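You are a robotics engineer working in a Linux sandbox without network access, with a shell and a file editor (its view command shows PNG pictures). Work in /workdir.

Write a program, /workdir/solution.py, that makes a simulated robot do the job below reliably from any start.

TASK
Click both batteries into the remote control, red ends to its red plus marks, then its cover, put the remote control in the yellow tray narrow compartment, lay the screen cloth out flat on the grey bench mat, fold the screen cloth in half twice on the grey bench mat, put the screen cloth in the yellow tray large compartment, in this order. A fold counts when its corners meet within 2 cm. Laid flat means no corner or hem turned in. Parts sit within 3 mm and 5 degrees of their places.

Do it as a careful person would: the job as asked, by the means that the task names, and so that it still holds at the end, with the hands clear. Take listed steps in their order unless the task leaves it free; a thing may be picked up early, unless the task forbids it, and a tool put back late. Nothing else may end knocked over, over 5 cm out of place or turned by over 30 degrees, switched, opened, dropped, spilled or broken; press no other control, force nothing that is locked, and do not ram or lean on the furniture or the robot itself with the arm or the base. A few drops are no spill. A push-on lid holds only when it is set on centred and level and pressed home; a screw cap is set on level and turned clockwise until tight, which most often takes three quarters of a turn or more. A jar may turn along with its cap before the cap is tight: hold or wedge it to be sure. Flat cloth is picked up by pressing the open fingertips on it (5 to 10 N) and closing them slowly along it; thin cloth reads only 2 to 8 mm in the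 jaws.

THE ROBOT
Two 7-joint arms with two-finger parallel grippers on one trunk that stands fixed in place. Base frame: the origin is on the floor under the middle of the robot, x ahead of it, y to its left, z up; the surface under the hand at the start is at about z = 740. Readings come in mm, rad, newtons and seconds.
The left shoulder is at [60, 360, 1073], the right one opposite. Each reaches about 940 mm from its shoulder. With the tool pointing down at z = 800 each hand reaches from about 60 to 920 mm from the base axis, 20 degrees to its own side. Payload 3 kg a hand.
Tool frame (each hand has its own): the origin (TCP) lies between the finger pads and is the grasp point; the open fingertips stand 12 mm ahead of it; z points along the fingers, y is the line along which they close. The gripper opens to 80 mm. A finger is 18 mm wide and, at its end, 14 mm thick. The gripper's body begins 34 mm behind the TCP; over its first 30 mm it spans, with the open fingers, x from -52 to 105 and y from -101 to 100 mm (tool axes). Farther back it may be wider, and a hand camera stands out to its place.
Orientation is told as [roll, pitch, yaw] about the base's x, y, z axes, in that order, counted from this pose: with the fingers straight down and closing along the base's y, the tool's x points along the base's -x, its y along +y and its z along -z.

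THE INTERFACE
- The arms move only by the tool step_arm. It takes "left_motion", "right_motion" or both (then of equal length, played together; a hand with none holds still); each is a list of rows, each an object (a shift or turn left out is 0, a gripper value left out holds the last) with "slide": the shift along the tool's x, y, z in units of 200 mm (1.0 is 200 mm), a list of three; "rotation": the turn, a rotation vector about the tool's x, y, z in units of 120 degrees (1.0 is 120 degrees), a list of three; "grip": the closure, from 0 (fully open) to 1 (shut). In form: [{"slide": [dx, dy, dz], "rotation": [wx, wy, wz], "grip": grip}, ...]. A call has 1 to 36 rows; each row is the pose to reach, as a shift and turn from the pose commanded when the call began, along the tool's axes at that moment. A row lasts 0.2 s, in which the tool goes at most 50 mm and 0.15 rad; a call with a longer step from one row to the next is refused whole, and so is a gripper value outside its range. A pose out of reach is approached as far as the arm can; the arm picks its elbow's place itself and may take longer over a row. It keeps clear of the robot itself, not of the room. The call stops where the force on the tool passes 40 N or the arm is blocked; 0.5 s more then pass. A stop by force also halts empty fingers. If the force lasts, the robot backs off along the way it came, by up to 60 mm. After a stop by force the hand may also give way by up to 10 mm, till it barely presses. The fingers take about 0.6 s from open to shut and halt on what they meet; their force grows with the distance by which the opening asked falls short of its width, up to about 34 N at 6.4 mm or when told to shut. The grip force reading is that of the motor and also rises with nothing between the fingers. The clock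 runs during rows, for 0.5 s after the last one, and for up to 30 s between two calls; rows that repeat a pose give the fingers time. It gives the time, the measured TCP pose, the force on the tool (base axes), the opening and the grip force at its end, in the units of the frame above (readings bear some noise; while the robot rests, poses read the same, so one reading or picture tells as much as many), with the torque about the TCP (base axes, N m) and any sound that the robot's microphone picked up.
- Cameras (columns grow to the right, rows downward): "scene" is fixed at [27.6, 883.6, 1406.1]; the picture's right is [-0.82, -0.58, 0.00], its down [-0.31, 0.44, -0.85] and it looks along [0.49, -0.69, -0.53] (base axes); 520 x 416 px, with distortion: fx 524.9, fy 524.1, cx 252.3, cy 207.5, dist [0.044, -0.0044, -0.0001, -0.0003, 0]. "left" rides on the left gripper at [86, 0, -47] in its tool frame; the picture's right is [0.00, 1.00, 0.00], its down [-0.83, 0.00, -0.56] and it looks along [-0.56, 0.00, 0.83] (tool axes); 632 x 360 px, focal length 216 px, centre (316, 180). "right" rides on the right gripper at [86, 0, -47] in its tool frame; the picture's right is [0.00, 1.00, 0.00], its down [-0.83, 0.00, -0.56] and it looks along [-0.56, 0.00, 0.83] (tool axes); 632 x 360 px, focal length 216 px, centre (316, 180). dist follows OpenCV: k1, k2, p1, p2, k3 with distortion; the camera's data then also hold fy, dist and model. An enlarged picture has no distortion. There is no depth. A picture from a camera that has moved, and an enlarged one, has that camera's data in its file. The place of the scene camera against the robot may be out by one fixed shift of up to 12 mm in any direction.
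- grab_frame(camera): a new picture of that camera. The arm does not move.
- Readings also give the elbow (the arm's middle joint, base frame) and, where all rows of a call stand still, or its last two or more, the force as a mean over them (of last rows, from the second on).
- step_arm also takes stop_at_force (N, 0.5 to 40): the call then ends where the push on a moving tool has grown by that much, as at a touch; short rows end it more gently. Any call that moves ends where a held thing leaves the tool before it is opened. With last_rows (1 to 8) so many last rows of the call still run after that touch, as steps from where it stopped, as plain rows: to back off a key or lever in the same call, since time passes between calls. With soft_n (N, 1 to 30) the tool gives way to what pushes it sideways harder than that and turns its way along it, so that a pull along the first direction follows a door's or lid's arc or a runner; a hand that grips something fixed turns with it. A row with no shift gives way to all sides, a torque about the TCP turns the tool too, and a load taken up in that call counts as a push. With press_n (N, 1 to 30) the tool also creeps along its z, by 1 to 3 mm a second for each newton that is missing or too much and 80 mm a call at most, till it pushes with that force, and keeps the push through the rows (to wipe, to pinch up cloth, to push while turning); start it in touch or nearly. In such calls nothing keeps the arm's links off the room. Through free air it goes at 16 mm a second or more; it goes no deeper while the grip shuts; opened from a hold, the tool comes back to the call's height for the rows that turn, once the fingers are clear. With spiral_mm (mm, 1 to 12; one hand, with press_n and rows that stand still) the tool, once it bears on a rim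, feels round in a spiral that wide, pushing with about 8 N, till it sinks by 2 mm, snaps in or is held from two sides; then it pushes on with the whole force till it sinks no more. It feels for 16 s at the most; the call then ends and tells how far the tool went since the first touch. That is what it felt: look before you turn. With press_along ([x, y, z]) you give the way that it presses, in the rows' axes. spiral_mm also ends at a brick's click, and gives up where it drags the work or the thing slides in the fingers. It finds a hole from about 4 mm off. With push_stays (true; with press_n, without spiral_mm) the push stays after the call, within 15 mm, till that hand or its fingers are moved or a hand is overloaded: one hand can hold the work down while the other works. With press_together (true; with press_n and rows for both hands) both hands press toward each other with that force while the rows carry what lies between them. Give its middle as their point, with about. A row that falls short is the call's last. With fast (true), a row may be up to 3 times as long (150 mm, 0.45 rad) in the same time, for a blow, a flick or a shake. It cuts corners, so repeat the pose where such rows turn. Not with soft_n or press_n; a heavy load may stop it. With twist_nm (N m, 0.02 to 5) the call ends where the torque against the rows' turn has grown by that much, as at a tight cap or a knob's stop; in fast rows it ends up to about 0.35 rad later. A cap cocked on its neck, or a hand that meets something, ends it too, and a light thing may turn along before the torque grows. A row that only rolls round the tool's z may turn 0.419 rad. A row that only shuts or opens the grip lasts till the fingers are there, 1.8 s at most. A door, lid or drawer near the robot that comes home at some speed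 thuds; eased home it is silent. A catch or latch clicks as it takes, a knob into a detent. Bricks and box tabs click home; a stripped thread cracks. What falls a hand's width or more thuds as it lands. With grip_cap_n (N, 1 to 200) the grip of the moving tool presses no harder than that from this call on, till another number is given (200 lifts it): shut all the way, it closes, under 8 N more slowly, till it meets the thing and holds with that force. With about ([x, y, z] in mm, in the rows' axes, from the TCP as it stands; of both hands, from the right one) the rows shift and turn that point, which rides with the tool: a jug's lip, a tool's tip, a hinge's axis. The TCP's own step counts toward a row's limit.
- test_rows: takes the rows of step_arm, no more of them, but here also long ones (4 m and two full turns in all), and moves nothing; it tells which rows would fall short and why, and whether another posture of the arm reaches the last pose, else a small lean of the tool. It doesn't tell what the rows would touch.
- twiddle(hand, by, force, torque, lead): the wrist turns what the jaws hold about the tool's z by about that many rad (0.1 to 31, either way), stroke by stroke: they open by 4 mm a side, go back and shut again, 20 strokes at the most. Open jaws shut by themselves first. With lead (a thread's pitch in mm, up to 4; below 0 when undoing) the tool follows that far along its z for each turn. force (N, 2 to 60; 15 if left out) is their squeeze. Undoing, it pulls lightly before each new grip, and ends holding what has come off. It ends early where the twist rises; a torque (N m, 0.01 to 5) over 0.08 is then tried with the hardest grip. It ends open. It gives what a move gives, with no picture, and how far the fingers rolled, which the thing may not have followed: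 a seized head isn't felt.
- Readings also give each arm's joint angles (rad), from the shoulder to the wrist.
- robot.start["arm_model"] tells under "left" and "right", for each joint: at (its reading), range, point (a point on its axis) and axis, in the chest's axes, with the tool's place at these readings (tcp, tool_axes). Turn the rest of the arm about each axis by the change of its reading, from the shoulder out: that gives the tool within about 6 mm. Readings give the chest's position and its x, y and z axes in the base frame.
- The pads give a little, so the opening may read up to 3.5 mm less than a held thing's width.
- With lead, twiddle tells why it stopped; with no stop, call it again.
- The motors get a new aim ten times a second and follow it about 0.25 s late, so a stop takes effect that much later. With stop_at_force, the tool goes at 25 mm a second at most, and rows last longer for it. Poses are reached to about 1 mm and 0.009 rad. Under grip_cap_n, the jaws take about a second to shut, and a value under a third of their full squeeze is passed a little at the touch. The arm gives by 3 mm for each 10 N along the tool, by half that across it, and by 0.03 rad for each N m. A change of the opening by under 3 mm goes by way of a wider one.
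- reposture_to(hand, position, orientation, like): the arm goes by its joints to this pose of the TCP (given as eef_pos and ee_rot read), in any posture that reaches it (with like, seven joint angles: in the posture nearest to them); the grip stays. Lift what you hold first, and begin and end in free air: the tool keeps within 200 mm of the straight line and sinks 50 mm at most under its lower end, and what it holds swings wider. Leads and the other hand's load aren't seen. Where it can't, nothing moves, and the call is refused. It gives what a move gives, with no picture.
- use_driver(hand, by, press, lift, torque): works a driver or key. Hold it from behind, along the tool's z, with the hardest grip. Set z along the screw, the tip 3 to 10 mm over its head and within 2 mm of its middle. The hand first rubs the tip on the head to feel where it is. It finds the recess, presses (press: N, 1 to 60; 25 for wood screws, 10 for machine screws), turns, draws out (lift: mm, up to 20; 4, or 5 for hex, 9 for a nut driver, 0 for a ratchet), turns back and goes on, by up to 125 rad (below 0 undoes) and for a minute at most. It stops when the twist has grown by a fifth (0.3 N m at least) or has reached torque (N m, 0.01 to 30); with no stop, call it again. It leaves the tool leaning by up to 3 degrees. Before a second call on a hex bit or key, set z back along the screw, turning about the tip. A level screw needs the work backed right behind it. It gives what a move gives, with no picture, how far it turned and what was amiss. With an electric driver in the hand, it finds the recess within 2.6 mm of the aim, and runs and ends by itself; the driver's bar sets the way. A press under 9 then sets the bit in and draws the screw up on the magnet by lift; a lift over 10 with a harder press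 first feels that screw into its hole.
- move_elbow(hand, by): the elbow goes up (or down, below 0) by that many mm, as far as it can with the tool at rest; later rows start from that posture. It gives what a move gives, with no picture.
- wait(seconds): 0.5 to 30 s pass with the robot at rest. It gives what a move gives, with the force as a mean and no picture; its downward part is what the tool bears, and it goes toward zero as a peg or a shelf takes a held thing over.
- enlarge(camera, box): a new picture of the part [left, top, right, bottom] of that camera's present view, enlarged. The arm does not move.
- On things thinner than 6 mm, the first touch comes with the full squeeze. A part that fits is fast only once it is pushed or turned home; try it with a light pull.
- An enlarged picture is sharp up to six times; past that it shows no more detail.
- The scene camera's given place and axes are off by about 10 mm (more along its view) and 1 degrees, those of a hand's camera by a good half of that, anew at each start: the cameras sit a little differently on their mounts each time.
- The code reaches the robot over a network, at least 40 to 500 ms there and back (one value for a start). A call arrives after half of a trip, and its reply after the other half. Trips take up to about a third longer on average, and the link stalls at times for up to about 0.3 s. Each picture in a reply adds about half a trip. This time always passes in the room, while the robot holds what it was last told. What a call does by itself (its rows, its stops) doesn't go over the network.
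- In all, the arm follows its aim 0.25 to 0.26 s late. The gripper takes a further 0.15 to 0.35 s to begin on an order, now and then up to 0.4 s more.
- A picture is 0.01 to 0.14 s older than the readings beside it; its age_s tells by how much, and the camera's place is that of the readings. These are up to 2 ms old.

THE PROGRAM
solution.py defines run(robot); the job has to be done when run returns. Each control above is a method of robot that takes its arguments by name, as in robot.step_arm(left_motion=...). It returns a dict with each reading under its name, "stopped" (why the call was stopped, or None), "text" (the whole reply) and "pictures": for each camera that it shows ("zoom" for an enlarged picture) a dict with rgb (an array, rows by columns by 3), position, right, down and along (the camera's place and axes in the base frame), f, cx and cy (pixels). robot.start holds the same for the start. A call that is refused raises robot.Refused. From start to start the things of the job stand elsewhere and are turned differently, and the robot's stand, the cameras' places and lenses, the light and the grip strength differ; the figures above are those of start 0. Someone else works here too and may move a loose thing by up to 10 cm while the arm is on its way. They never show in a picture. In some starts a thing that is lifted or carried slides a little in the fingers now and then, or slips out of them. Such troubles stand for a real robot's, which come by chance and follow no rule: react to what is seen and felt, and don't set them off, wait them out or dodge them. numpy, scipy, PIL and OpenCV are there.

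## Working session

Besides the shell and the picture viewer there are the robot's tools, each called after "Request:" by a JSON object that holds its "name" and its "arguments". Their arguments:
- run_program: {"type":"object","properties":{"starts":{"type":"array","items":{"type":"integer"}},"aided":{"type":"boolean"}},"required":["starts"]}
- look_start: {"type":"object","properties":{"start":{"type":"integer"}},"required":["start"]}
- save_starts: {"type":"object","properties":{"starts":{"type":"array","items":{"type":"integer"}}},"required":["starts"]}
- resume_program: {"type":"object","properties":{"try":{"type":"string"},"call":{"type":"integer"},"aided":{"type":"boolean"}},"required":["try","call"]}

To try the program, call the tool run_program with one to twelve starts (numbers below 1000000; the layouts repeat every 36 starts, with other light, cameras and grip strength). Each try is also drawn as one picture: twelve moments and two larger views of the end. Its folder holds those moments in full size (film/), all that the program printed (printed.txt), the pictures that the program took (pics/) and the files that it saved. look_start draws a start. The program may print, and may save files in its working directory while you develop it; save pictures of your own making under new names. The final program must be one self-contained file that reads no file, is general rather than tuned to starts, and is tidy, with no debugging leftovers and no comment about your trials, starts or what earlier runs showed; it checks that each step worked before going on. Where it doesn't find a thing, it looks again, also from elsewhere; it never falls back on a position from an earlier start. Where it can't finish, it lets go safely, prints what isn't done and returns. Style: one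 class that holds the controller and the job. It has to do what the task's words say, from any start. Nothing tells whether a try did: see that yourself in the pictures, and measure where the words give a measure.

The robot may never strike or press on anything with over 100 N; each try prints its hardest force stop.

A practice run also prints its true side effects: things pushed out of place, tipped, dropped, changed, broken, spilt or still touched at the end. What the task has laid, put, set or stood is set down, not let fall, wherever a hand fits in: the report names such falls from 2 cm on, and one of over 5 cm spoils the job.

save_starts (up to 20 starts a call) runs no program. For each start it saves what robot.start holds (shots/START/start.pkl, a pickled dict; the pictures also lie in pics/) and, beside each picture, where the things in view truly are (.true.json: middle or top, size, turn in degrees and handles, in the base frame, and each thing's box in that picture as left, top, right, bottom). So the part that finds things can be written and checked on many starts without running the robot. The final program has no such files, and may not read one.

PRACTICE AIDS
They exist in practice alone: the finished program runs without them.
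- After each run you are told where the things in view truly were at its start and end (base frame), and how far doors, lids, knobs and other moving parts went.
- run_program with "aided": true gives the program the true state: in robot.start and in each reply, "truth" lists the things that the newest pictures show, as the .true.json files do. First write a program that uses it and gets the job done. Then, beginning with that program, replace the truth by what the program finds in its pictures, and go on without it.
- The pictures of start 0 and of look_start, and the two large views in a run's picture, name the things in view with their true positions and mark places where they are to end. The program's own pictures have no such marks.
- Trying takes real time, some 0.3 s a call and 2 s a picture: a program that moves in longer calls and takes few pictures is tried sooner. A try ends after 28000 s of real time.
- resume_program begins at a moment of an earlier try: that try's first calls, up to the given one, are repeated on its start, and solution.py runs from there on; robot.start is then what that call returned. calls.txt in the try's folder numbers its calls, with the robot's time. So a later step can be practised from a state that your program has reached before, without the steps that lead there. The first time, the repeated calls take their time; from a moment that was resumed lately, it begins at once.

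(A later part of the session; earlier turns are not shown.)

Request:
{"name": "run_program", "arguments": {"starts": [1302,1312,1359,1367,1371,1379,1421,1423,1464,1465,1507,1482], "aided": true}}

```text
start 1302: the program ran to its end; ended at 271 s after 155 calls; force stops 1, the hardest at 40 N; side effects: none; picture: runs/057_start1302/film.png
truly, at the start (base frame, mm): remote control middle [396.0, -265.0, 761.0], turned 91.0 degrees; battery middle [460.0, -205.0, 755.0], turned 91.0 degrees; battery middle [496.0, -204.0, 755.0], turned -89.0 degrees; battery cover middle [478.0, -315.0, 757.0], turned 85.0 degrees; yellow tray narrow compartment top [565.0, 399.0, 744.0], turned -105.0 degrees; screen cloth middle [483.0, 176.0, 753.0], its own corners [[363.0, 74.0, 741.0], [574.0, 70.0, 741.0], [595.0, 266.0, 743.0], [377.0, 276.0, 742.0]], 43% lying open; grey bench mat top [480.0, 160.0, 740.0], turned 0.0 degrees; yellow tray large compartment top [417.0, 439.0, 744.0], turned -105.0 degrees; remote board middle [438.0, -265.0, 745.0], turned 1.0 degrees; red loom middle [570.0, -386.0, 743.0]; red plug middle [547.0, -468.0, 745.0], turned -85.0 degrees; red plug middle [593.0, -468.0, 745.0], turned -95.0 degrees; yellow loom middle [670.0, -386.0, 743.0]; yellow plug middle [647.0, -468.0, 745.0], turned -76.0 degrees; yellow plug middle [693.0, -468.0, 745.0], turned -109.0 degrees
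truly, at the end (base frame, mm): remote control middle [396.0, -265.0, 761.0], turned 91.0 degrees; battery middle [460.0, -205.0, 755.0], turned 91.0 degrees; battery middle [496.0, -204.0, 755.0], turned -89.0 degrees; battery cover middle [478.0, -315.0, 757.0], turned 85.0 degrees; yellow tray narrow compartment top [565.0, 399.0, 744.0], turned -105.0 degrees; screen cloth middle [432.0, 434.0, 757.0], its own corners [[480.0, 350.0, 749.0], [483.0, 344.0, 765.0], [488.0, 346.0, 756.0], [479.0, 344.0, 753.0]], 24% lying open; grey bench mat top [480.0, 160.0, 740.0], turned 0.0 degrees; yellow tray large compartment top [417.0, 439.0, 744.0], turned -105.0 degrees; yellow tray middle [460.0, 428.0, 752.0], turned -105.0 degrees; red plug middle [547.0, -468.0, 745.0], turned -85.0 degrees; red loom middle [570.0, -386.0, 743.0]; control knob middle [595.0, 660.0, 756.0], turned -40.0 degrees; remote board middle [438.0, -265.0, 745.0], turned 1.0 degrees; red plug middle [593.0, -468.0, 745.0], turned -95.0 degrees; fuse cap middle [647.0, 670.0, 761.0], turned -90.0 degrees; screening can middle [700.0, 657.0, 778.0], turned -90.0 degrees
! strip (6 10) (5 0)
! quarter (-2 -5) (0 -4) (3 1) (-1 7) max 12 adj 12
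! squared (-3 -3) (1 -2) (1 4) (1 0) max 8 adj 6
! tray (-5 0) (0 -4) (2 5) (2 0) max 9 adj 9
DONE [10.  0.] -4 664

start 1312: the program ran to its end; ended at 242 s after 133 calls; force stops 1, the hardest at 40 N; side effects: none; picture: runs/057_start1312/film.png
truly, at the start (base frame, mm): remote control middle [453.0, -298.0, 761.0], turned -89.0 degrees; battery middle [389.0, -359.0, 755.0], turned -89.0 degrees; battery middle [353.0, -360.0, 755.0], turned 91.0 degrees; battery cover middle [370.0, -249.0, 757.0], turned -95.0 degrees; yellow tray narrow compartment top [642.0, 380.0, 744.0], turned -102.0 degrees; screen cloth middle [537.0, 122.0, 753.0], its own corners [[411.0, 29.0, 741.0], [620.0, 9.0, 741.0], [655.0, 204.0, 743.0], [439.0, 229.0, 742.0]], 43% lying open; grey bench mat top [480.0, 111.0, 740.0], turned 0.0 degrees; yellow tray large compartment top [492.0, 413.0, 744.0], turned -102.0 degrees; red loom middle [570.0, -436.0, 743.0]; yellow loom middle [670.0, -436.0, 743.0]; red plug middle [593.0, -518.0, 745.0], turned -95.0 degrees; red plug middle [547.0, -518.0, 745.0], turned -85.0 degrees; remote board middle [411.0, -299.0, 745.0], turned -179.0 degrees; yellow plug middle [647.0, -518.0, 745.0], turned -76.0 degrees; yellow plug middle [693.0, -518.0, 745.0], turned -109.0 degrees; yellow tray middle [536.0, 403.0, 752.0], turned -102.0 degrees
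truly, at the end (base frame, mm): remote control middle [453.0, -298.0, 761.0], turned -89.0 degrees; battery middle [389.0, -359.0, 755.0], turned -89.0 degrees; battery middle [353.0, -360.0, 755.0], turned 91.0 degrees; battery cover middle [370.0, -249.0, 757.0], turned -95.0 degrees; yellow tray narrow compartment top [642.0, 380.0, 744.0], turned -102.0 degrees; screen cloth middle [499.0, 409.0, 756.0], its own corners [[562.0, 330.0, 745.0], [567.0, 329.0, 760.0], [563.0, 328.0, 750.0], [564.0, 334.0, 751.0]], 23% lying open; yellow tray large compartment top [492.0, 413.0, 744.0], turned -102.0 degrees; yellow tray middle [536.0, 403.0, 752.0], turned -102.0 degrees; pilot bulb middle [550.0, 610.0, 765.0], turned -90.0 degrees; control knob middle [595.0, 610.0, 756.0], turned -40.0 degrees; screening can middle [700.0, 607.0, 778.0], turned -90.0 degrees; fuse cap middle [647.0, 620.0, 761.0], turned -90.0 degrees; remote board middle [411.0, -299.0, 745.0], turned -179.0 degrees; red loom middle [570.0, -436.0, 743.0]; red plug middle [547.0, -518.0, 745.0], turned -85.0 degrees; control knob middle [597.0, 655.0, 756.0], turned -125.0 degrees
! strip (7 8) (5 1)
! quarter (-1 -5) (-2 -4) (3 0) (0 8) max 13 adj 13
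! squared (-1 0) (-2 -1) (2 0) (1 1) max 4 adj 4
! tray (-1 -2) (-3 2) (1 -2) (3 2) max 6 adj 6
DONE [ 2. -1.] 4 621

start 1359: the program ran to its end; ended at 331 s after 158 calls; force stops 1, the hardest at 40 N; side effects: none; picture: runs/057_start1359/film.png
truly, at the start (base frame, mm): remote control middle [380.0, -349.0, 761.0], turned 174.0 degrees; battery middle [327.0, -279.0, 755.0], turned 174.0 degrees; battery middle [331.0, -243.0, 755.0], turned -6.0 degrees; battery cover middle [439.0, -273.0, 757.0], turned 168.0 degrees; yellow tray narrow compartment top [678.0, 380.0, 744.0], turned -88.0 degrees; screen cloth middle [538.0, 107.0, 753.0], its own corners [[428.0, -6.0, 741.0], [638.0, 8.0, 741.0], [641.0, 206.0, 744.0], [423.0, 196.0, 742.0]], 42% lying open; grey bench mat top [480.0, 111.0, 740.0], turned 0.0 degrees; yellow tray large compartment top [524.0, 375.0, 744.0], turned -88.0 degrees; red loom middle [570.0, -436.0, 743.0]; yellow loom middle [670.0, -436.0, 743.0]; red plug middle [593.0, -518.0, 745.0], turned -95.0 degrees; yellow plug middle [647.0, -518.0, 745.0], turned -76.0 degrees; red plug middle [547.0, -518.0, 745.0], turned -85.0 degrees; yellow plug middle [693.0, -518.0, 745.0], turned -109.0 degrees; remote board middle [384.0, -308.0, 745.0], turned 84.0 degrees; yellow tray middle [569.0, 376.0, 752.0], turned -88.0 degrees
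truly, at the end (base frame, mm): remote control middle [380.0, -349.0, 761.0], turned 174.0 degrees; battery middle [327.0, -279.0, 755.0], turned 174.0 degrees; battery middle [331.0, -243.0, 755.0], turned -6.0 degrees; battery cover middle [439.0, -273.0, 757.0], turned 168.0 degrees; yellow tray narrow compartment top [678.0, 380.0, 744.0], turned -88.0 degrees; screen cloth middle [519.0, 379.0, 756.0], its own corners [[517.0, 276.0, 745.0], [565.0, 294.0, 756.0], [604.0, 302.0, 749.0], [594.0, 308.0, 745.0]], 27% lying open; grey bench mat top [480.0, 111.0, 740.0], turned 0.0 degrees; yellow tray large compartment top [524.0, 375.0, 744.0], turned -88.0 degrees; yellow tray middle [569.0, 376.0, 752.0], turned -88.0 degrees; screening can middle [700.0, 607.0, 778.0], turned -90.0 degrees; control knob middle [595.0, 610.0, 756.0], turned -40.0 degrees; pilot bulb middle [550.0, 610.0, 765.0], turned -90.0 degrees; fuse cap middle [647.0, 620.0, 761.0], turned -90.0 degrees; remote board middle [384.0, -308.0, 745.0], turned 84.0 degrees; red loom middle [570.0, -436.0, 743.0]; red plug middle [547.0, -518.0, 745.0], turned -85.0 degrees
! strip (5 9) (4 1)
! quarter (-6 -22) (-2 18) (11 10) (-3 -5) max 40 adj 40
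! squared (-10 -4) (0 7) (11 5) (-1 -8) max 22 adj 17
! tray (-16 -54) (3 27) (14 32) (-2 -5) max 91 adj 83
DONE [-18.  -4.] -11 846

start 1367: the program ran to its end; ended at 267 s after 149 calls; force stops 2, the hardest at 40 N; side effects: none; picture: runs/057_start1367/film.png
truly, at the start (base frame, mm): remote control middle [456.0, -308.0, 761.0], turned -165.0 degrees; battery middle [381.0, -260.0, 755.0], turned -165.0 degrees; battery middle [372.0, -225.0, 755.0], turned 15.0 degrees; battery cover middle [483.0, -216.0, 757.0], turned -171.0 degrees; yellow tray narrow compartment top [591.0, 453.0, 744.0], turned -87.0 degrees; screen cloth middle [539.0, 72.0, 753.0], its own corners [[446.0, -55.0, 741.0], [652.0, -11.0, 741.0], [627.0, 186.0, 744.0], [413.0, 145.0, 742.0]], 43% lying open; grey bench mat top [480.0, 111.0, 740.0], turned 0.0 degrees; yellow tray large compartment top [438.0, 446.0, 744.0], turned -87.0 degrees; red loom middle [570.0, -436.0, 743.0]; remote board middle [445.0, -267.0, 745.0], turned 105.0 degrees; red plug middle [547.0, -518.0, 745.0], turned -85.0 degrees; red plug middle [593.0, -518.0, 745.0], turned -95.0 degrees; yellow loom middle [670.0, -436.0, 743.0]; yellow plug middle [647.0, -518.0, 745.0], turned -76.0 degrees; yellow plug middle [693.0, -518.0, 745.0], turned -109.0 degrees; yellow tray middle [482.0, 448.0, 752.0], turned -87.0 degrees
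truly, at the end (base frame, mm): remote control middle [456.0, -308.0, 761.0], turned -165.0 degrees; battery middle [381.0, -260.0, 755.0], turned -165.0 degrees; battery middle [372.0, -225.0, 755.0], turned 15.0 degrees; battery cover middle [483.0, -216.0, 757.0], turned -171.0 degrees; yellow tray narrow compartment top [596.0, 442.0, 744.0], turned -88.0 degrees; screen cloth middle [398.0, 441.0, 758.0], its own corners [[360.0, 285.0, 741.0], [410.0, 470.0, 752.0], [518.0, 388.0, 751.0], [325.0, 417.0, 779.0]], 33% lying open; grey bench mat top [480.0, 111.0, 740.0], turned 0.0 degrees; yellow tray large compartment top [442.0, 438.0, 744.0], turned -88.0 degrees; red loom middle [570.0, -436.0, 743.0]; red plug middle [547.0, -518.0, 745.0], turned -85.0 degrees; remote board middle [445.0, -267.0, 745.0], turned 105.0 degrees; yellow tray middle [487.0, 439.0, 752.0], turned -88.0 degrees; red plug middle [593.0, -518.0, 745.0], turned -95.0 degrees; yellow plug middle [647.0, -518.0, 745.0], turned -76.0 degrees; pilot bulb middle [550.0, 610.0, 765.0], turned -90.0 degrees; yellow loom middle [670.0, -436.0, 743.0]
! strip (9 8) (5 -2)
! quarter (-2 -20) (-9 -1) (8 32) (2 -11) max 53 adj 44
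! squared (-6 -14) (-7 -2) (9 28) (4 -12) max 45 adj 40
! tray (-1 -114) (-83 -4) (107 41) (-24 77) max 195 adj 195
DONE [-51. -22.] 20 757

start 1371: the program ran to its end; ended at 263 s after 137 calls; force stops 3, the hardest at 40 N; side effects: none; picture: runs/057_start1371/film.png
truly, at the start (base frame, mm): remote control middle [483.0, -230.0, 761.0], turned -173.0 degrees; battery middle [416.0, -173.0, 755.0], turned -173.0 degrees; battery middle [412.0, -137.0, 755.0], turned 7.0 degrees; battery cover middle [523.0, -142.0, 757.0], turned -179.0 degrees; yellow tray narrow compartment top [622.0, 398.0, 744.0], turned -90.0 degrees; screen cloth middle [527.0, 87.0, 753.0], its own corners [[438.0, -42.0, 741.0], [642.0, 8.0, 741.0], [612.0, 203.0, 744.0], [399.0, 156.0, 742.0]], 43% lying open; grey bench mat top [480.0, 111.0, 740.0], turned 0.0 degrees; yellow tray large compartment top [468.0, 398.0, 744.0], turned -90.0 degrees; remote board middle [478.0, -188.0, 745.0], turned 97.0 degrees; red loom middle [570.0, -436.0, 743.0]; red plug middle [547.0, -518.0, 745.0], turned -85.0 degrees; yellow loom middle [670.0, -436.0, 743.0]; red plug middle [593.0, -518.0, 745.0], turned -95.0 degrees; yellow tray middle [513.0, 398.0, 752.0], turned -90.0 degrees; yellow plug middle [647.0, -518.0, 745.0], turned -76.0 degrees; yellow plug middle [693.0, -518.0, 745.0], turned -109.0 degrees
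truly, at the end (base frame, mm): remote control middle [483.0, -230.0, 761.0], turned -173.0 degrees; battery middle [416.0, -173.0, 755.0], turned -173.0 degrees; battery middle [412.0, -137.0, 755.0], turned 7.0 degrees; battery cover middle [523.0, -142.0, 757.0], turned -179.0 degrees; yellow tray narrow compartment top [622.0, 398.0, 744.0], turned -90.0 degrees; screen cloth middle [481.0, 403.0, 755.0], its own corners [[396.0, 317.0, 747.0], [401.0, 328.0, 770.0], [515.0, 456.0, 745.0], [402.0, 325.0, 745.0]], 29% lying open; grey bench mat top [480.0, 111.0, 740.0], turned 0.0 degrees; yellow tray large compartment top [468.0, 398.0, 744.0], turned -90.0 degrees; yellow tray middle [513.0, 398.0, 752.0], turned -90.0 degrees; pilot bulb middle [550.0, 610.0, 765.0], turned -90.0 degrees; control knob middle [595.0, 610.0, 756.0], turned -40.0 degrees; screening can middle [700.0, 607.0, 778.0], turned -90.0 degrees; fuse cap middle [647.0, 620.0, 761.0], turned -90.0 degrees; red loom middle [570.0, -436.0, 743.0]; red plug middle [547.0, -518.0, 745.0], turned -85.0 degrees; control knob middle [597.0, 655.0, 756.0], turned -125.0 degrees
! strip (7 10) (5 -2)
! quarter (60 6) (50 -3) (-154 9) (44 -12) max 214 adj 203
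! squared (60 8) (48 -4) (-153 7) (45 -11) max 214 adj 202
! tray (51 7) (41 5) (-131 -14) (40 2) max 183 adj 173
DONE [15.  9.] -2 595

start 1379: the program ran to its end; ended at 266 s after 144 calls; force stops 2, the hardest at 40 N; side effects: none; picture: runs/057_start1379/film.png
truly, at the start (base frame, mm): remote control middle [374.0, -143.0, 761.0], turned -8.0 degrees; battery middle [425.0, -215.0, 755.0], turned -8.0 degrees; battery middle [420.0, -250.0, 755.0], turned 172.0 degrees; battery cover middle [313.0, -217.0, 757.0], turned -14.0 degrees; yellow tray narrow compartment top [600.0, 436.0, 744.0], turned -86.0 degrees; screen cloth middle [495.0, 66.0, 753.0], its own corners [[377.0, -38.0, 741.0], [588.0, -39.0, 741.0], [605.0, 158.0, 744.0], [387.0, 164.0, 742.0]], 43% lying open; grey bench mat top [480.0, 111.0, 740.0], turned 0.0 degrees; yellow tray large compartment top [447.0, 425.0, 744.0], turned -86.0 degrees; remote board middle [368.0, -184.0, 745.0], turned -98.0 degrees; red loom middle [570.0, -436.0, 743.0]; yellow loom middle [670.0, -436.0, 743.0]; red plug middle [547.0, -518.0, 745.0], turned -85.0 degrees; red plug middle [593.0, -518.0, 745.0], turned -95.0 degrees; yellow plug middle [647.0, -518.0, 745.0], turned -76.0 degrees; yellow tray middle [491.0, 428.0, 752.0], turned -86.0 degrees; yellow plug middle [693.0, -518.0, 745.0], turned -109.0 degrees
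truly, at the end (base frame, mm): remote control middle [374.0, -143.0, 761.0], turned -8.0 degrees; battery middle [425.0, -215.0, 755.0], turned -8.0 degrees; battery middle [420.0, -250.0, 755.0], turned 172.0 degrees; battery cover middle [313.0, -217.0, 757.0], turned -14.0 degrees; yellow tray narrow compartment top [614.0, 417.0, 744.0], turned -87.0 degrees; screen cloth middle [394.0, 99.0, 748.0], its own corners [[339.0, -4.0, 741.0], [308.0, 30.0, 750.0], [492.0, 155.0, 741.0], [335.0, 12.0, 741.0]], 29% lying open; grey bench mat top [480.0, 111.0, 740.0], turned 0.0 degrees; yellow tray large compartment top [461.0, 409.0, 744.0], turned -87.0 degrees; red loom middle [570.0, -436.0, 743.0]; red plug middle [547.0, -518.0, 745.0], turned -85.0 degrees; red plug middle [593.0, -518.0, 745.0], turned -95.0 degrees; yellow plug middle [647.0, -518.0, 745.0], turned -76.0 degrees; yellow loom middle [670.0, -436.0, 743.0]; remote board middle [368.0, -184.0, 745.0], turned -98.0 degrees; yellow plug middle [693.0, -518.0, 745.0], turned -109.0 degrees
! strip (7 8) (6 0)
! quarter (56 23) (49 6) (-163 -4) (58 -25) max 222 adj 222
! squared (56 23) (49 5) (-163 -1) (58 -26) max 222 adj 222
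! tray (56 22) (49 7) (-163 -6) (59 -24) max 222 adj 222
DONE [ -81. -328.] -10 588

start 1421: the program ran to its end; ended at 308 s after 159 calls; force stops 2, the hardest at 40 N; side effects: none; picture: runs/057_start1421/film.png
truly, at the start (base frame, mm): remote control middle [503.0, -124.0, 761.0], turned 12.0 degrees; battery middle [576.0, -175.0, 755.0], turned 12.0 degrees; battery middle [583.0, -210.0, 755.0], turned -168.0 degrees; battery cover middle [471.0, -214.0, 757.0], turned 6.0 degrees; yellow tray narrow compartment top [573.0, 455.0, 744.0], turned -108.0 degrees; screen cloth middle [520.0, 158.0, 753.0], its own corners [[434.0, 27.0, 741.0], [637.0, 82.0, 741.0], [602.0, 276.0, 744.0], [390.0, 224.0, 742.0]], 43% lying open; grey bench mat top [480.0, 210.0, 740.0], turned 0.0 degrees; yellow tray large compartment top [427.0, 501.0, 744.0], turned -108.0 degrees; red loom middle [570.0, -336.0, 743.0]; yellow loom middle [670.0, -336.0, 743.0]; red plug middle [593.0, -418.0, 745.0], turned -95.0 degrees; yellow plug middle [647.0, -418.0, 745.0], turned -76.0 degrees; red plug middle [547.0, -418.0, 745.0], turned -85.0 degrees; yellow plug middle [693.0, -418.0, 745.0], turned -109.0 degrees; remote board middle [512.0, -165.0, 745.0], turned -78.0 degrees; yellow tray middle [469.0, 488.0, 752.0], turned -108.0 degrees
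truly, at the end (base frame, mm): remote control middle [503.0, -124.0, 761.0], turned 12.0 degrees; battery middle [576.0, -175.0, 755.0], turned 12.0 degrees; battery middle [583.0, -210.0, 755.0], turned -168.0 degrees; battery cover middle [471.0, -214.0, 757.0], turned 6.0 degrees; yellow tray narrow compartment top [573.0, 455.0, 744.0], turned -108.0 degrees; screen cloth middle [435.0, 501.0, 759.0], its own corners [[469.0, 412.0, 745.0], [487.0, 413.0, 749.0], [485.0, 408.0, 750.0], [480.0, 418.0, 745.0]], 21% lying open; grey bench mat top [480.0, 210.0, 740.0], turned 0.0 degrees; yellow tray large compartment top [427.0, 501.0, 744.0], turned -108.0 degrees; yellow tray middle [469.0, 488.0, 752.0], turned -108.0 degrees; pilot bulb middle [550.0, 710.0, 765.0], turned -90.0 degrees; red plug middle [547.0, -418.0, 745.0], turned -85.0 degrees; control knob middle [595.0, 710.0, 756.0], turned -40.0 degrees; red plug middle [593.0, -418.0, 745.0], turned -95.0 degrees; red loom middle [570.0, -336.0, 743.0]; fuse cap middle [647.0, 720.0, 761.0], turned -90.0 degrees; screening can middle [700.0, 707.0, 778.0], turned -90.0 degrees
! strip (8 8) (6 3)
! quarter (-1 -4) (-2 0) (1 3) (2 0) max 7 adj 5
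! squared (-3 -5) (-3 2) (4 1) (3 2) max 9 adj 9
! tray (-4 -10) (-5 2) (6 2) (3 6) max 18 adj 18
DONE [-4.  6.] 0 773

start 1423: the program ran to its end; ended at 267 s after 135 calls; force stops 3, the hardest at 40 N; side effects: none; picture: runs/057_start1423/film.png
truly, at the start (base frame, mm): remote control middle [487.0, -283.0, 761.0], turned 162.0 degrees; battery middle [451.0, -203.0, 755.0], turned 162.0 degrees; battery middle [462.0, -169.0, 755.0], turned -18.0 degrees; battery cover middle [560.0, -221.0, 757.0], turned 156.0 degrees; yellow tray narrow compartment top [640.0, 424.0, 744.0], turned -73.0 degrees; screen cloth middle [456.0, 85.0, 753.0], its own corners [[388.0, -57.0, 741.0], [583.0, 24.0, 741.0], [522.0, 212.0, 743.0], [319.0, 133.0, 742.0]], 43% lying open; grey bench mat top [480.0, 111.0, 740.0], turned 0.0 degrees; yellow tray large compartment top [493.0, 378.0, 744.0], turned -73.0 degrees; red loom middle [570.0, -436.0, 743.0]; yellow loom middle [670.0, -436.0, 743.0]; remote board middle [500.0, -243.0, 745.0], turned 72.0 degrees; red plug middle [593.0, -518.0, 745.0], turned -95.0 degrees; red plug middle [547.0, -518.0, 745.0], turned -85.0 degrees; yellow plug middle [647.0, -518.0, 745.0], turned -76.0 degrees; yellow plug middle [693.0, -518.0, 745.0], turned -109.0 degrees; yellow tray middle [536.0, 391.0, 752.0], turned -73.0 degrees
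truly, at the end (base frame, mm): remote control middle [487.0, -283.0, 761.0], turned 162.0 degrees; battery middle [451.0, -203.0, 755.0], turned 162.0 degrees; battery middle [462.0, -169.0, 755.0], turned -18.0 degrees; battery cover middle [560.0, -221.0, 757.0], turned 156.0 degrees; yellow tray narrow compartment top [640.0, 424.0, 744.0], turned -73.0 degrees; screen cloth middle [496.0, 388.0, 759.0], its own corners [[546.0, 472.0, 745.0], [542.0, 480.0, 760.0], [545.0, 481.0, 760.0], [533.0, 465.0, 747.0]], 21% lying open; grey bench mat top [480.0, 111.0, 740.0], turned 0.0 degrees; yellow tray large compartment top [493.0, 378.0, 744.0], turned -73.0 degrees; yellow tray middle [536.0, 391.0, 752.0], turned -73.0 degrees; pilot bulb middle [550.0, 610.0, 765.0], turned -90.0 degrees; screening can middle [700.0, 607.0, 778.0], turned -90.0 degrees; fuse cap middle [647.0, 620.0, 761.0], turned -90.0 degrees; red loom middle [570.0, -436.0, 743.0]; red plug middle [547.0, -518.0, 745.0], turned -85.0 degrees; fittings board middle [625.0, 655.0, 750.0], turned -90.0 degrees; screening can middle [700.0, 655.0, 778.0], turned -90.0 degrees
! strip (7 6) (6 -2)
! quarter (-1 -5) (-5 -2) (3 -7) (3 14) max 21 adj 21
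! squared (-1 -1) (-5 2) (3 -5) (3 4) max 12 adj 12
! tray (0 -5) (-12 4) (7 0) (5 2) max 20 adj 20
DONE [-1. -3.] 3 700

start 1464: the program ran to its end; ended at 249 s after 145 calls; force stops 3, the hardest at 40 N; side effects: none; picture: runs/057_start1464/film.png
truly, at the start (base frame, mm): remote control middle [476.0, -255.0, 761.0], turned -164.0 degrees; battery middle [400.0, -210.0, 755.0], turned -164.0 degrees; battery middle [390.0, -175.0, 755.0], turned 16.0 degrees; battery cover middle [501.0, -162.0, 757.0], turned -170.0 degrees; yellow tray narrow compartment top [651.0, 422.0, 744.0], turned -82.0 degrees; screen cloth middle [471.0, 96.0, 753.0], its own corners [[372.0, -26.0, 741.0], [580.0, 7.0, 741.0], [565.0, 205.0, 743.0], [349.0, 175.0, 742.0]], 43% lying open; grey bench mat top [480.0, 111.0, 740.0], turned 0.0 degrees; yellow tray large compartment top [499.0, 400.0, 744.0], turned -82.0 degrees; remote board middle [464.0, -215.0, 745.0], turned 106.0 degrees; red loom middle [570.0, -436.0, 743.0]; yellow loom middle [670.0, -436.0, 743.0]; yellow tray middle [544.0, 406.0, 752.0], turned -82.0 degrees; red plug middle [547.0, -518.0, 745.0], turned -85.0 degrees; red plug middle [593.0, -518.0, 745.0], turned -95.0 degrees; yellow plug middle [647.0, -518.0, 745.0], turned -76.0 degrees; yellow plug middle [693.0, -518.0, 745.0], turned -109.0 degrees
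truly, at the end (base frame, mm): remote control middle [476.0, -255.0, 761.0], turned -164.0 degrees; battery middle [400.0, -210.0, 755.0], turned -164.0 degrees; battery middle [390.0, -175.0, 755.0], turned 16.0 degrees; battery cover middle [501.0, -162.0, 757.0], turned -170.0 degrees; yellow tray narrow compartment top [651.0, 422.0, 744.0], turned -82.0 degrees; screen cloth middle [426.0, 397.0, 758.0], its own corners [[386.0, 233.0, 741.0], [319.0, 487.0, 750.0], [574.0, 335.0, 762.0], [479.0, 349.0, 750.0]], 36% lying open; grey bench mat top [480.0, 111.0, 740.0], turned 0.0 degrees; yellow tray large compartment top [499.0, 400.0, 744.0], turned -82.0 degrees; red loom middle [570.0, -436.0, 743.0]; red plug middle [547.0, -518.0, 745.0], turned -85.0 degrees; yellow tray middle [544.0, 406.0, 752.0], turned -82.0 degrees; red plug middle [593.0, -518.0, 745.0], turned -95.0 degrees; remote board middle [464.0, -215.0, 745.0], turned 106.0 degrees; yellow plug middle [647.0, -518.0, 745.0], turned -76.0 degrees; yellow loom middle [670.0, -436.0, 743.0]; pilot bulb middle [550.0, 610.0, 765.0], turned -90.0 degrees
! strip (6 7) (4 -1)
! quarter (1 -3) (-8 10) (7 0) (-1 -7) max 19 adj 18
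! squared (1 -6) (-7 7) (7 1) (-1 -3) max 16 adj 16
! tray (129 -14) (-10 38) (-27 133) (-91 -157) max 297 adj 297
DONE [-80.  14.] 18 692

start 1465: the program ran to its end; ended at 260 s after 141 calls; force stops 0; side effects: none; picture: runs/057_start1465/film.png
truly, at the start (base frame, mm): remote control middle [434.0, -270.0, 761.0], turned 153.0 degrees; battery middle [410.0, -185.0, 755.0], turned 153.0 degrees; battery middle [426.0, -153.0, 755.0], turned -27.0 degrees; battery cover middle [516.0, -219.0, 757.0], turned 147.0 degrees; yellow tray narrow compartment top [562.0, 429.0, 744.0], turned -83.0 degrees; screen cloth middle [503.0, 58.0, 753.0], its own corners [[430.0, -82.0, 741.0], [627.0, -7.0, 741.0], [572.0, 183.0, 744.0], [367.0, 110.0, 742.0]], 43% lying open; grey bench mat top [480.0, 111.0, 740.0], turned 0.0 degrees; yellow tray large compartment top [410.0, 409.0, 744.0], turned -83.0 degrees; remote board middle [453.0, -232.0, 745.0], turned 63.0 degrees; yellow tray middle [454.0, 415.0, 752.0], turned -83.0 degrees; red loom middle [570.0, -436.0, 743.0]; yellow loom middle [670.0, -436.0, 743.0]; red plug middle [547.0, -518.0, 745.0], turned -85.0 degrees; red plug middle [593.0, -518.0, 745.0], turned -95.0 degrees; screening can middle [700.0, 607.0, 778.0], turned -90.0 degrees; yellow plug middle [647.0, -518.0, 745.0], turned -76.0 degrees
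truly, at the end (base frame, mm): remote control middle [434.0, -270.0, 761.0], turned 153.0 degrees; battery middle [410.0, -185.0, 755.0], turned 153.0 degrees; battery middle [426.0, -153.0, 755.0], turned -27.0 degrees; battery cover middle [516.0, -219.0, 757.0], turned 147.0 degrees; yellow tray narrow compartment top [558.0, 425.0, 744.0], turned -82.0 degrees; screen cloth middle [446.0, 415.0, 759.0], its own corners [[402.0, 262.0, 776.0], [455.0, 459.0, 762.0], [350.0, 333.0, 745.0], [585.0, 473.0, 751.0]], 37% lying open; grey bench mat top [480.0, 111.0, 740.0], turned 0.0 degrees; yellow tray large compartment top [406.0, 404.0, 744.0], turned -82.0 degrees; red loom middle [570.0, -436.0, 743.0]; red plug middle [547.0, -518.0, 745.0], turned -85.0 degrees; red plug middle [593.0, -518.0, 745.0], turned -95.0 degrees; remote board middle [453.0, -232.0, 745.0], turned 63.0 degrees; yellow tray middle [450.0, 410.0, 752.0], turned -82.0 degrees; yellow plug middle [647.0, -518.0, 745.0], turned -76.0 degrees; yellow loom middle [670.0, -436.0, 743.0]; pilot bulb middle [550.0, 610.0, 765.0], turned -90.0 degrees
! strip (6 11) (4 2)
! quarter (-4 -27) (-4 -6) (9 34) (0 -2) max 62 adj 42
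! squared (-6 -28) (-5 -3) (10 31) (1 0) max 61 adj 37
! tray (-73 105) (-1 -165) (15 108) (60 -49) max 279 adj 279
DONE [ 33. -40.] -18 654

start 1507: the program ran to its end; ended at 226 s after 135 calls; force stops 5, the hardest at 40 N; side effects: none; picture: runs/057_start1507/film.png
truly, at the start (base frame, mm): remote control middle [446.0, -407.0, 761.0], turned -122.0 degrees; battery middle [360.0, -424.0, 755.0], turned -122.0 degrees; battery middle [329.0, -404.0, 755.0], turned 58.0 degrees; battery cover middle [404.0, -321.0, 757.0], turned -128.0 degrees; yellow tray narrow compartment top [628.0, 348.0, 744.0], turned -70.0 degrees; screen cloth middle [531.0, -23.0, 753.0], its own corners [[419.0, -133.0, 741.0], [629.0, -123.0, 741.0], [636.0, 75.0, 744.0], [418.0, 70.0, 742.0]], 44% lying open; grey bench mat top [480.0, 10.0, 740.0], turned 0.0 degrees; yellow tray large compartment top [485.0, 295.0, 744.0], turned -70.0 degrees; remote board middle [411.0, -385.0, 745.0], turned 148.0 degrees; yellow tray middle [526.0, 310.0, 752.0], turned -70.0 degrees; red loom middle [570.0, -536.0, 743.0]; red plug middle [547.0, -618.0, 745.0], turned -85.0 degrees
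truly, at the end (base frame, mm): remote control middle [446.0, -407.0, 761.0], turned -122.0 degrees; battery middle [360.0, -424.0, 755.0], turned -122.0 degrees; battery middle [329.0, -404.0, 755.0], turned 58.0 degrees; battery cover middle [404.0, -321.0, 757.0], turned -128.0 degrees; yellow tray narrow compartment top [628.0, 348.0, 744.0], turned -69.0 degrees; screen cloth middle [504.0, 309.0, 756.0], its own corners [[572.0, 270.0, 749.0], [436.0, 196.0, 755.0], [575.0, 304.0, 745.0], [451.0, 181.0, 745.0]], 30% lying open; grey bench mat top [480.0, 10.0, 740.0], turned 0.0 degrees; yellow tray large compartment top [485.0, 294.0, 744.0], turned -69.0 degrees; yellow tray middle [526.0, 309.0, 752.0], turned -69.0 degrees; pilot bulb middle [550.0, 510.0, 765.0], turned -90.0 degrees; control knob middle [595.0, 510.0, 756.0], turned -40.0 degrees; screening can middle [700.0, 507.0, 778.0], turned -90.0 degrees; fuse cap middle [647.0, 520.0, 761.0], turned -90.0 degrees; remote board middle [411.0, -385.0, 745.0], turned 148.0 degrees; control knob middle [597.0, 555.0, 756.0], turned -125.0 degrees; fittings board middle [625.0, 555.0, 750.0], turned -90.0 degrees
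! strip (7 6) (7 6)
! quarter (50 37) (47 14) (-159 -18) (61 -33) max 221 adj 221
! squared (50 37) (48 13) (-159 -17) (61 -33) max 221 adj 221
! tray (-48 52) (70 -40) (-82 46) (60 -58) max 176 adj 176
DONE [20.  8.] 9 526

start 1482: the program ran to its end; ended at 279 s after 137 calls; force stops 0; side effects: none; picture: runs/057_start1482/film.png
truly, at the start (base frame, mm): remote control middle [396.0, -265.0, 761.0], turned 91.0 degrees; battery middle [460.0, -205.0, 755.0], turned 91.0 degrees; battery middle [496.0, -204.0, 755.0], turned -89.0 degrees; battery cover middle [478.0, -315.0, 757.0], turned 85.0 degrees; yellow tray narrow compartment top [565.0, 399.0, 744.0], turned -105.0 degrees; screen cloth middle [483.0, 176.0, 753.0], its own corners [[363.0, 74.0, 741.0], [574.0, 70.0, 741.0], [595.0, 266.0, 743.0], [377.0, 276.0, 742.0]], 43% lying open; grey bench mat top [480.0, 160.0, 740.0], turned 0.0 degrees; yellow tray large compartment top [417.0, 439.0, 744.0], turned -105.0 degrees; remote board middle [438.0, -265.0, 745.0], turned 1.0 degrees; red loom middle [570.0, -386.0, 743.0]; red plug middle [547.0, -468.0, 745.0], turned -85.0 degrees; red plug middle [593.0, -468.0, 745.0], turned -95.0 degrees; yellow loom middle [670.0, -386.0, 743.0]; yellow plug middle [647.0, -468.0, 745.0], turned -76.0 degrees; yellow plug middle [693.0, -468.0, 745.0], turned -109.0 degrees
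truly, at the end (base frame, mm): remote control middle [396.0, -265.0, 761.0], turned 91.0 degrees; battery middle [460.0, -205.0, 755.0], turned 91.0 degrees; battery middle [496.0, -204.0, 755.0], turned -89.0 degrees; battery cover middle [478.0, -315.0, 757.0], turned 85.0 degrees; yellow tray narrow compartment top [572.0, 401.0, 744.0], turned -104.0 degrees; screen cloth middle [381.0, 167.0, 747.0], its own corners [[298.0, 78.0, 741.0], [256.0, 156.0, 748.0], [482.0, 179.0, 741.0], [296.0, 103.0, 741.0]], 30% lying open; grey bench mat top [480.0, 160.0, 740.0], turned 0.0 degrees; yellow tray large compartment top [423.0, 438.0, 744.0], turned -104.0 degrees; red plug middle [547.0, -468.0, 745.0], turned -85.0 degrees; red loom middle [570.0, -386.0, 743.0]; red plug middle [593.0, -468.0, 745.0], turned -95.0 degrees; remote board middle [438.0, -265.0, 745.0], turned 1.0 degrees; yellow plug middle [647.0, -468.0, 745.0], turned -76.0 degrees; yellow loom middle [670.0, -386.0, 743.0]; yellow plug middle [693.0, -468.0, 745.0], turned -109.0 degrees; yellow tray middle [466.0, 427.0, 752.0], turned -104.0 degrees
! strip (6 9) (5 -2)
! quarter (51 35) (44 11) (-157 6) (63 -52) max 227 adj 227
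! squared (51 35) (44 11) (-157 6) (63 -52) max 227 adj 227
! tray (52 34) (44 10) (-157 11) (61 -54) max 227 adj 227
DONE [  27. -283.] -7 568
```

```bash
cd /workdir; for n in 1302 1312 1421 1423 1464 1359; do echo "== $n v$((n/36%6)) $(grep -A40 -E '^! strip' runs/057_start$n/log.txt | grep -vE 'call|DONE|rise|HARD|laid' | sed 's/\[\[.*//; s/^ *//; s/^! //; s/c3 //' | cut -c1-100| tr '\n' '|')"; done; grep -h HARD runs/057_start1{302,312,421,423,464}/log.txt | cut -c1-330; python3 - <<'E'
import glob,cv2,numpy as np
rows=[]
for n in (1302,1312,1421,1423,1464):
    f=sorted(glob.glob(f'/workdir/runs/057_start{n}/pics/*zoom.png'))[-7:]
    f=[f[i] for i in (0,2,3,4,5,6)]
    rows.append(np.hstack([cv2.resize(cv2.imread(x),(320,int(320*cv2.imread(x).shape[0]/cv2.imread(x).shape[1]))).tolist().__class__ and cv2.copyMakeBorder(cv2.resize(cv2.imread(x),None,fx=320/cv2.imread(x).shape[1],fy=320/cv2.imread(x).shape[1]),0,300,0,2,0)[:260,:320] for x in f]))
cv2.imwrite('/workdir/v/a.png',np.vstack(rows))
E
```

```text
== 1302 v0 strip (6 10) (5 0)|skew 8.0 |margin 10.0 middle width 160.8|pinch 7.2/28 2.4/20|c2 low (140 -1) (135 -4) (-139 4) (-136 1)  [2.2, 2.4]|quarter (-2 -5) (0 -4) (3 1) (-1 7) max 12 adj 12|pinched (1 1) (-1 -6) (1 6) (-1 0)  [21.6, 40.4]|squared (-3 -3) (1 -2) (1 4) (1 0) max 8 adj 6|pinched (0 4) (0 -8) (1 6) (-1 -2)  [7.4, 40.4]|stow 31 [-58. 660.] 40|hang (0 4) (0 -8) (1 6) (0 -3) [249. 255. 265. 275.] [7.1, 40.4]|900 (-1 5) (0 -8) (1 6) (-1 -3)  [7.1, 40.4]|763 (0 4) (0 -7) (1 6) (-1 -3)  [7.1, 40.4]|tray (-5 0) (0 -4) (2 5) (2 0) max 9 adj 9|
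== 1312 v0 strip (7 8) (5 1)|skew 7.9 |margin 9.5 middle width 159.8|pinch 7.1/27 2.5/10|pinch 7.1/28 2.5/16|c2 low (141 -1) (135 -3) (-140 2) (-137 2)  [2.1, 2.5]|quarter (-1 -5) (-2 -4) (3 0) (0 8) max 13 adj 13|pinched (2 2) (-1 0) (0 -3) (0 1)  [21.2, 41.0]|squared (-1 0) (-2 -1) (2 0) (1 1) max 4 adj 4|pinched (3 -2) (-2 -2) (1 -5) (-3 8)  [5.3, 41.0]|stow 28 [-54. 663.] 40|hang (3 -2) (-2 -2) (1 -5) (-3 8) [249. 252. 258. 271.] [4.6, 41.0]|900 (4 -1) (-1 -2) (1 -5) (-4 8)  [4.6, 41.0]|763 (3 -2) (-2 -2) (1 -5) (-3 9)  [4.6, 41.0]|tray (-1 -2) (-3 2) (1 -2) (3 2) max 6 adj 6|
== 1421 v3 strip (8 8) (6 3)|skew 9.2 |margin 9.5 middle width 159.1|pinch 8.3/24 2.4/6|pinch 8.3/24 2.7/11|pinch 8.3/24 2.4/14|c2 low (141 -3) (135 -4) (-140 4) (-136 4)  [2.3, 2.6]|quarter (-1 -4) (-2 0) (1 3) (2 0) max 7 adj 5|pinched (1 3) (-1 -4) (2 1) (-2 1)  [16.4, 40.4]|squared (-3 -5) (-3 2) (4 1) (3 2) max 9 adj 9|pinched (-1 -2) (-4 -4) (3 3) (2 3)  [13.2, 40.4]|stow 31 [-53. 657.] 40|hang (-1 -2) (-3 -3) (5 0) (-1 5) [248. 257. 263. 269.] [7.0, 40.4]|900 (-1 -2) (-4 -3) (5 -1) (-1 5)  [7.0, 40.4]|763 (-1 -2) (-4 -3) (6 0) (-1 5)  [7.0, 40.4]|tray (-4 -10) (-5 2) (6 2) (3 6) max 18 adj 18|
== 1423 v3 strip (7 6) (6 -2)|skew 7.0 |margin 11.0 middle width 159.3|pinch 7.9/19 3.1/4|pinch 7.9/19 2.6/9|pinch 7.9/19 2.7/10|c2 low (141 -1) (134 -3) (-139 4) (-136 1)  [2.3, 2.7]|quarter (-1 -5) (-5 -2) (3 -7) (3 14) max 21 adj 21|pinched (2 -2) (-7 1) (5 -4) (1 5)  [20.4, 39.4]|squared (-1 -1) (-5 2) (3 -5) (3 4) max 12 adj 12|pinched (3 -3) (-11 1) (5 -2) (4 3)  [24.5, 39.4]|stow 25 [-17. 422.] 39|hang (2 -3) (-11 2) (5 -2) (4 3) [249. 250. 267. 268.] [5.8, 39.4]|900 (3 -2) (-12 1) (6 0) (3 1)  [5.0, 39.4]|763 (3 -2) (-11 1) (6 0) (3 2)  [5.0, 39.4]|tray (0 -5) (-12 4) (7 0) (5 2) max 20 adj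 20|
== 1464 v4 strip (6 7) (4 -1)|skew 8.1 |margin 11.0 middle width 160.8|pinch 7.9/22 2.6/13|pinch 7.9/22 2.2/15|c2 low (143 -1) (136 -3) (-140 3) (-139 1)  [2.1, 2.2]|c2 low (112 -3) (110 -10) (-116 7) (-106 6)  [2.1, 4.3]|quarter (1 -3) (-8 10) (7 0) (-1 -7) max 19 adj 18|pinched (1 -5) (-8 9) (7 2) (-1 -6)  [61.5, 40.4]|squared (1 -6) (-7 7) (7 1) (-1 -3) max 16 adj 16|pinched (1 -4) (-7 5) (7 0) (-1 -1)  [41.7, 40.4]|stow 28 [-43. 323.] 40|hang (100 4) (93 18) (-50 8) (-144 -30) [  1.  10. 270.   1.] [3.1, 40.4]|900 (63 -116) (56 37) (5 81) (-123 -2)  [3.1, 40.4]|763 (29 -128) (34 21) (112 74) (-175 34)  [3.1, 40.4]|tray (129 -14) (-10 38) (-27 133) (-91 -157) max 297 adj 297|
== 1359 v1 strip (5 9) (4 1)|skew 8.6 |margin 9.0 middle width 159.6|pinch 8.4/23 2.9/9|pinch 8.4/23 2.4/14|pinch 8.4/23 2.3/17|c2 low (130 2) (137 -4) (-138 2) (-129 0)  [2.0, 2.3]|c2 low (99 6) (119 -7) (-119 1) (-98 0)  [2.0, 3.2]|quarter (-6 -22) (-2 18) (11 10) (-3 -5) max 40 adj 40|pinched (-8 1) (2 1) (8 0) (-1 -2)  [15.9, 39.2]|squared (-10 -4) (0 7) (11 5) (-1 -8) max 22 adj 17|pinched (-9 2) (4 1) (14 1) (-9 -4)  [4.1, 39.2]|stow 30 [-48. 317.] 40|hang (28 -6) (-7 5) (3 5) (-25 -3) [  1. 246. 261. 289.] [3.9, 39.2]|900 (28 1) (-6 4) (5 4) (-28 -9)  [3.9, 39.2]|763 (-25 -52) (12 24) (22 25) (-9 3)  [3.9, 39.2]|tray (-16 -54) (3 27) (14 32) (-2 -5) max 91 adj 83|
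  HARD 127 {'left_motion': 9, 'press_n': 2} [[505.6, 56.3, 752.5], [-0.5, 0.2, 2.8], 77.7, [430.3, -429.2, 1000.4], [-0.3, 0.2, -0.8], 40.4] time_s: 226.6 | left_eef_pos: [505.6, 57.2, 752.3] | left_ee_rot: [0.0, 0.007, -1.017] | left_wrist_force: [0.2, 0.2, 1.2] | left_mean force: [0.14, 0.47, 2.36] | left_moment: [0.0, -0.06, 
  HARD 105 {'left_motion': 9, 'press_n': 2} [[533.2, 51.7, 752.4], [-1.3, 0.2, 2.7], 78.3, [431.1, -429.2, 997.2], [0.2, 0.1, 0.9], 41.0] time_s: 198.5 | left_eef_pos: [532.3, 51.7, 752.3] | left_ee_rot: [0.0, 0.002, -0.944] | left_wrist_force: [0.1, -0.2, -0.6] | left_mean force: [-0.21, 0.77, 2.67] | left_moment: [0.0, -0.03, 
  HARD 142 {'left_motion': 8, 'press_n': 5} [[534.0, 109.8, 752.1], [-1.2, 2.3, 3.2], 77.6, [426.6, -428.0, 1004.3], [-0.5, -0.4, 0.7], 40.4] time_s: 281.1 | left_eef_pos: [533.3, 109.5, 752.3] | left_ee_rot: [0.002, -0.004, -0.925] | left_wrist_force: [0.4, -0.5, 1.5] | left_moment: [0.01, 0.08, 0.03] | left_opening: 70.6 | lef
  HARD 143 {'left_motion': 8, 'press_n': 5} [[533.3, 109.5, 752.3], [0.4, -0.5, 1.5], 70.6, [426.7, -428.1, 1004.2], [-0.2, 0.1, -0.3], 40.4] time_s: 282.9 | left_eef_pos: [534.5, 110.2, 752.4] | left_ee_rot: [0.0, 0.0, -0.924] | left_wrist_force: [0.1, 0.0, 1.3] | left_moment: [0.0, 0.02, 0.02] | left_opening: 13.2 | left_grip_
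  HARD 107 {'left_motion': 9, 'press_n': 5} [[539.8, 59.8, 752.3], [-2.1, 1.5, 4.6], 78.2, [427.5, -428.2, 1001.1], [-0.5, -0.7, -1.0], 39.4] time_s: 223.1 | left_eef_pos: [539.9, 59.9, 752.3] | left_ee_rot: [0.0, 0.002, -0.368] | left_wrist_force: [0.0, 0.0, 0.3] | left_mean force: [-0.62, -0.5, 5.41] | left_moment: [0.01, 0.01
  HARD 118 {'left_motion': 8, 'press_n': 5} [[537.7, 70.1, 752.1], [-0.1, 0.1, 5.0], 77.6, [427.5, -428.3, 1001.1], [-0.4, -0.4, -0.5], 39.4] time_s: 240.2 | left_eef_pos: [537.5, 69.7, 752.1] | left_ee_rot: [0.0, 0.0, -0.3] | left_wrist_force: [0.4, -0.6, -0.4] | left_mean force: [-0.68, 1.27, 7.79] | left_moment: [0.02, -0.01,
  HARD 119 {'left_motion': 8, 'press_n': 5} [[537.5, 69.7, 752.1], [0.4, -0.6, -0.4], 61.9, [427.6, -428.2, 1001.0], [0.1, 0.9, 0.2], 39.4] time_s: 241.4 | left_eef_pos: [537.4, 69.8, 752.1] | left_ee_rot: [0.0, 0.0, -0.3] | left_wrist_force: [0.5, -0.5, -0.1] | left_moment: [-0.01, 0.01, 0.0] | left_opening: 24.5 | left_grip_fo
  HARD 115 {'left_motion': 9, 'press_n': 5} [[533.4, 29.0, 752.2], [-1.8, 1.3, 4.7], 78.3, [427.5, -430.4, 1002.6], [-0.3, -0.6, 0.0], 40.4] time_s: 209.2 | left_eef_pos: [533.9, 29.1, 752.3] | left_ee_rot: [-0.004, 0.002, -0.754] | left_wrist_force: [0.3, -0.1, 0.3] | left_mean force: [-1.17, 2.07, 8.47] | left_moment: [0.0, -0
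  HARD 126 {'left_motion': 8, 'press_n': 5} [[533.1, 35.5, 752.2], [-1.0, 1.2, 5.0], 77.7, [427.5, -430.4, 1002.6], [0.1, 0.1, -0.2], 40.4] time_s: 224.2 | left_eef_pos: [533.3, 35.3, 752.2] | left_ee_rot: [0.0, 0.0, -0.757] | left_wrist_force: [0.7, 0.2, -0.2] | left_mean force: [-0.54, -0.3, 5.89] | left_moment: [0.02, 0.0, 0.
  HARD 127 {'left_motion': 8, 'press_n': 5} [[533.3, 35.3, 752.2], [0.7, 0.2, -0.2], 62.0, [427.6, -430.4, 1002.5], [0.4, -0.6, 1.2], 40.4] time_s: 225.3 | left_eef_pos: [532.9, 34.6, 752.4] | left_ee_rot: [0.0, 0.0, -0.757] | left_wrist_force: [0.1, 0.2, 1.0] | left_moment: [0.02, 0.01, 0.03] | left_opening: 41.7 | left_grip_fo
```

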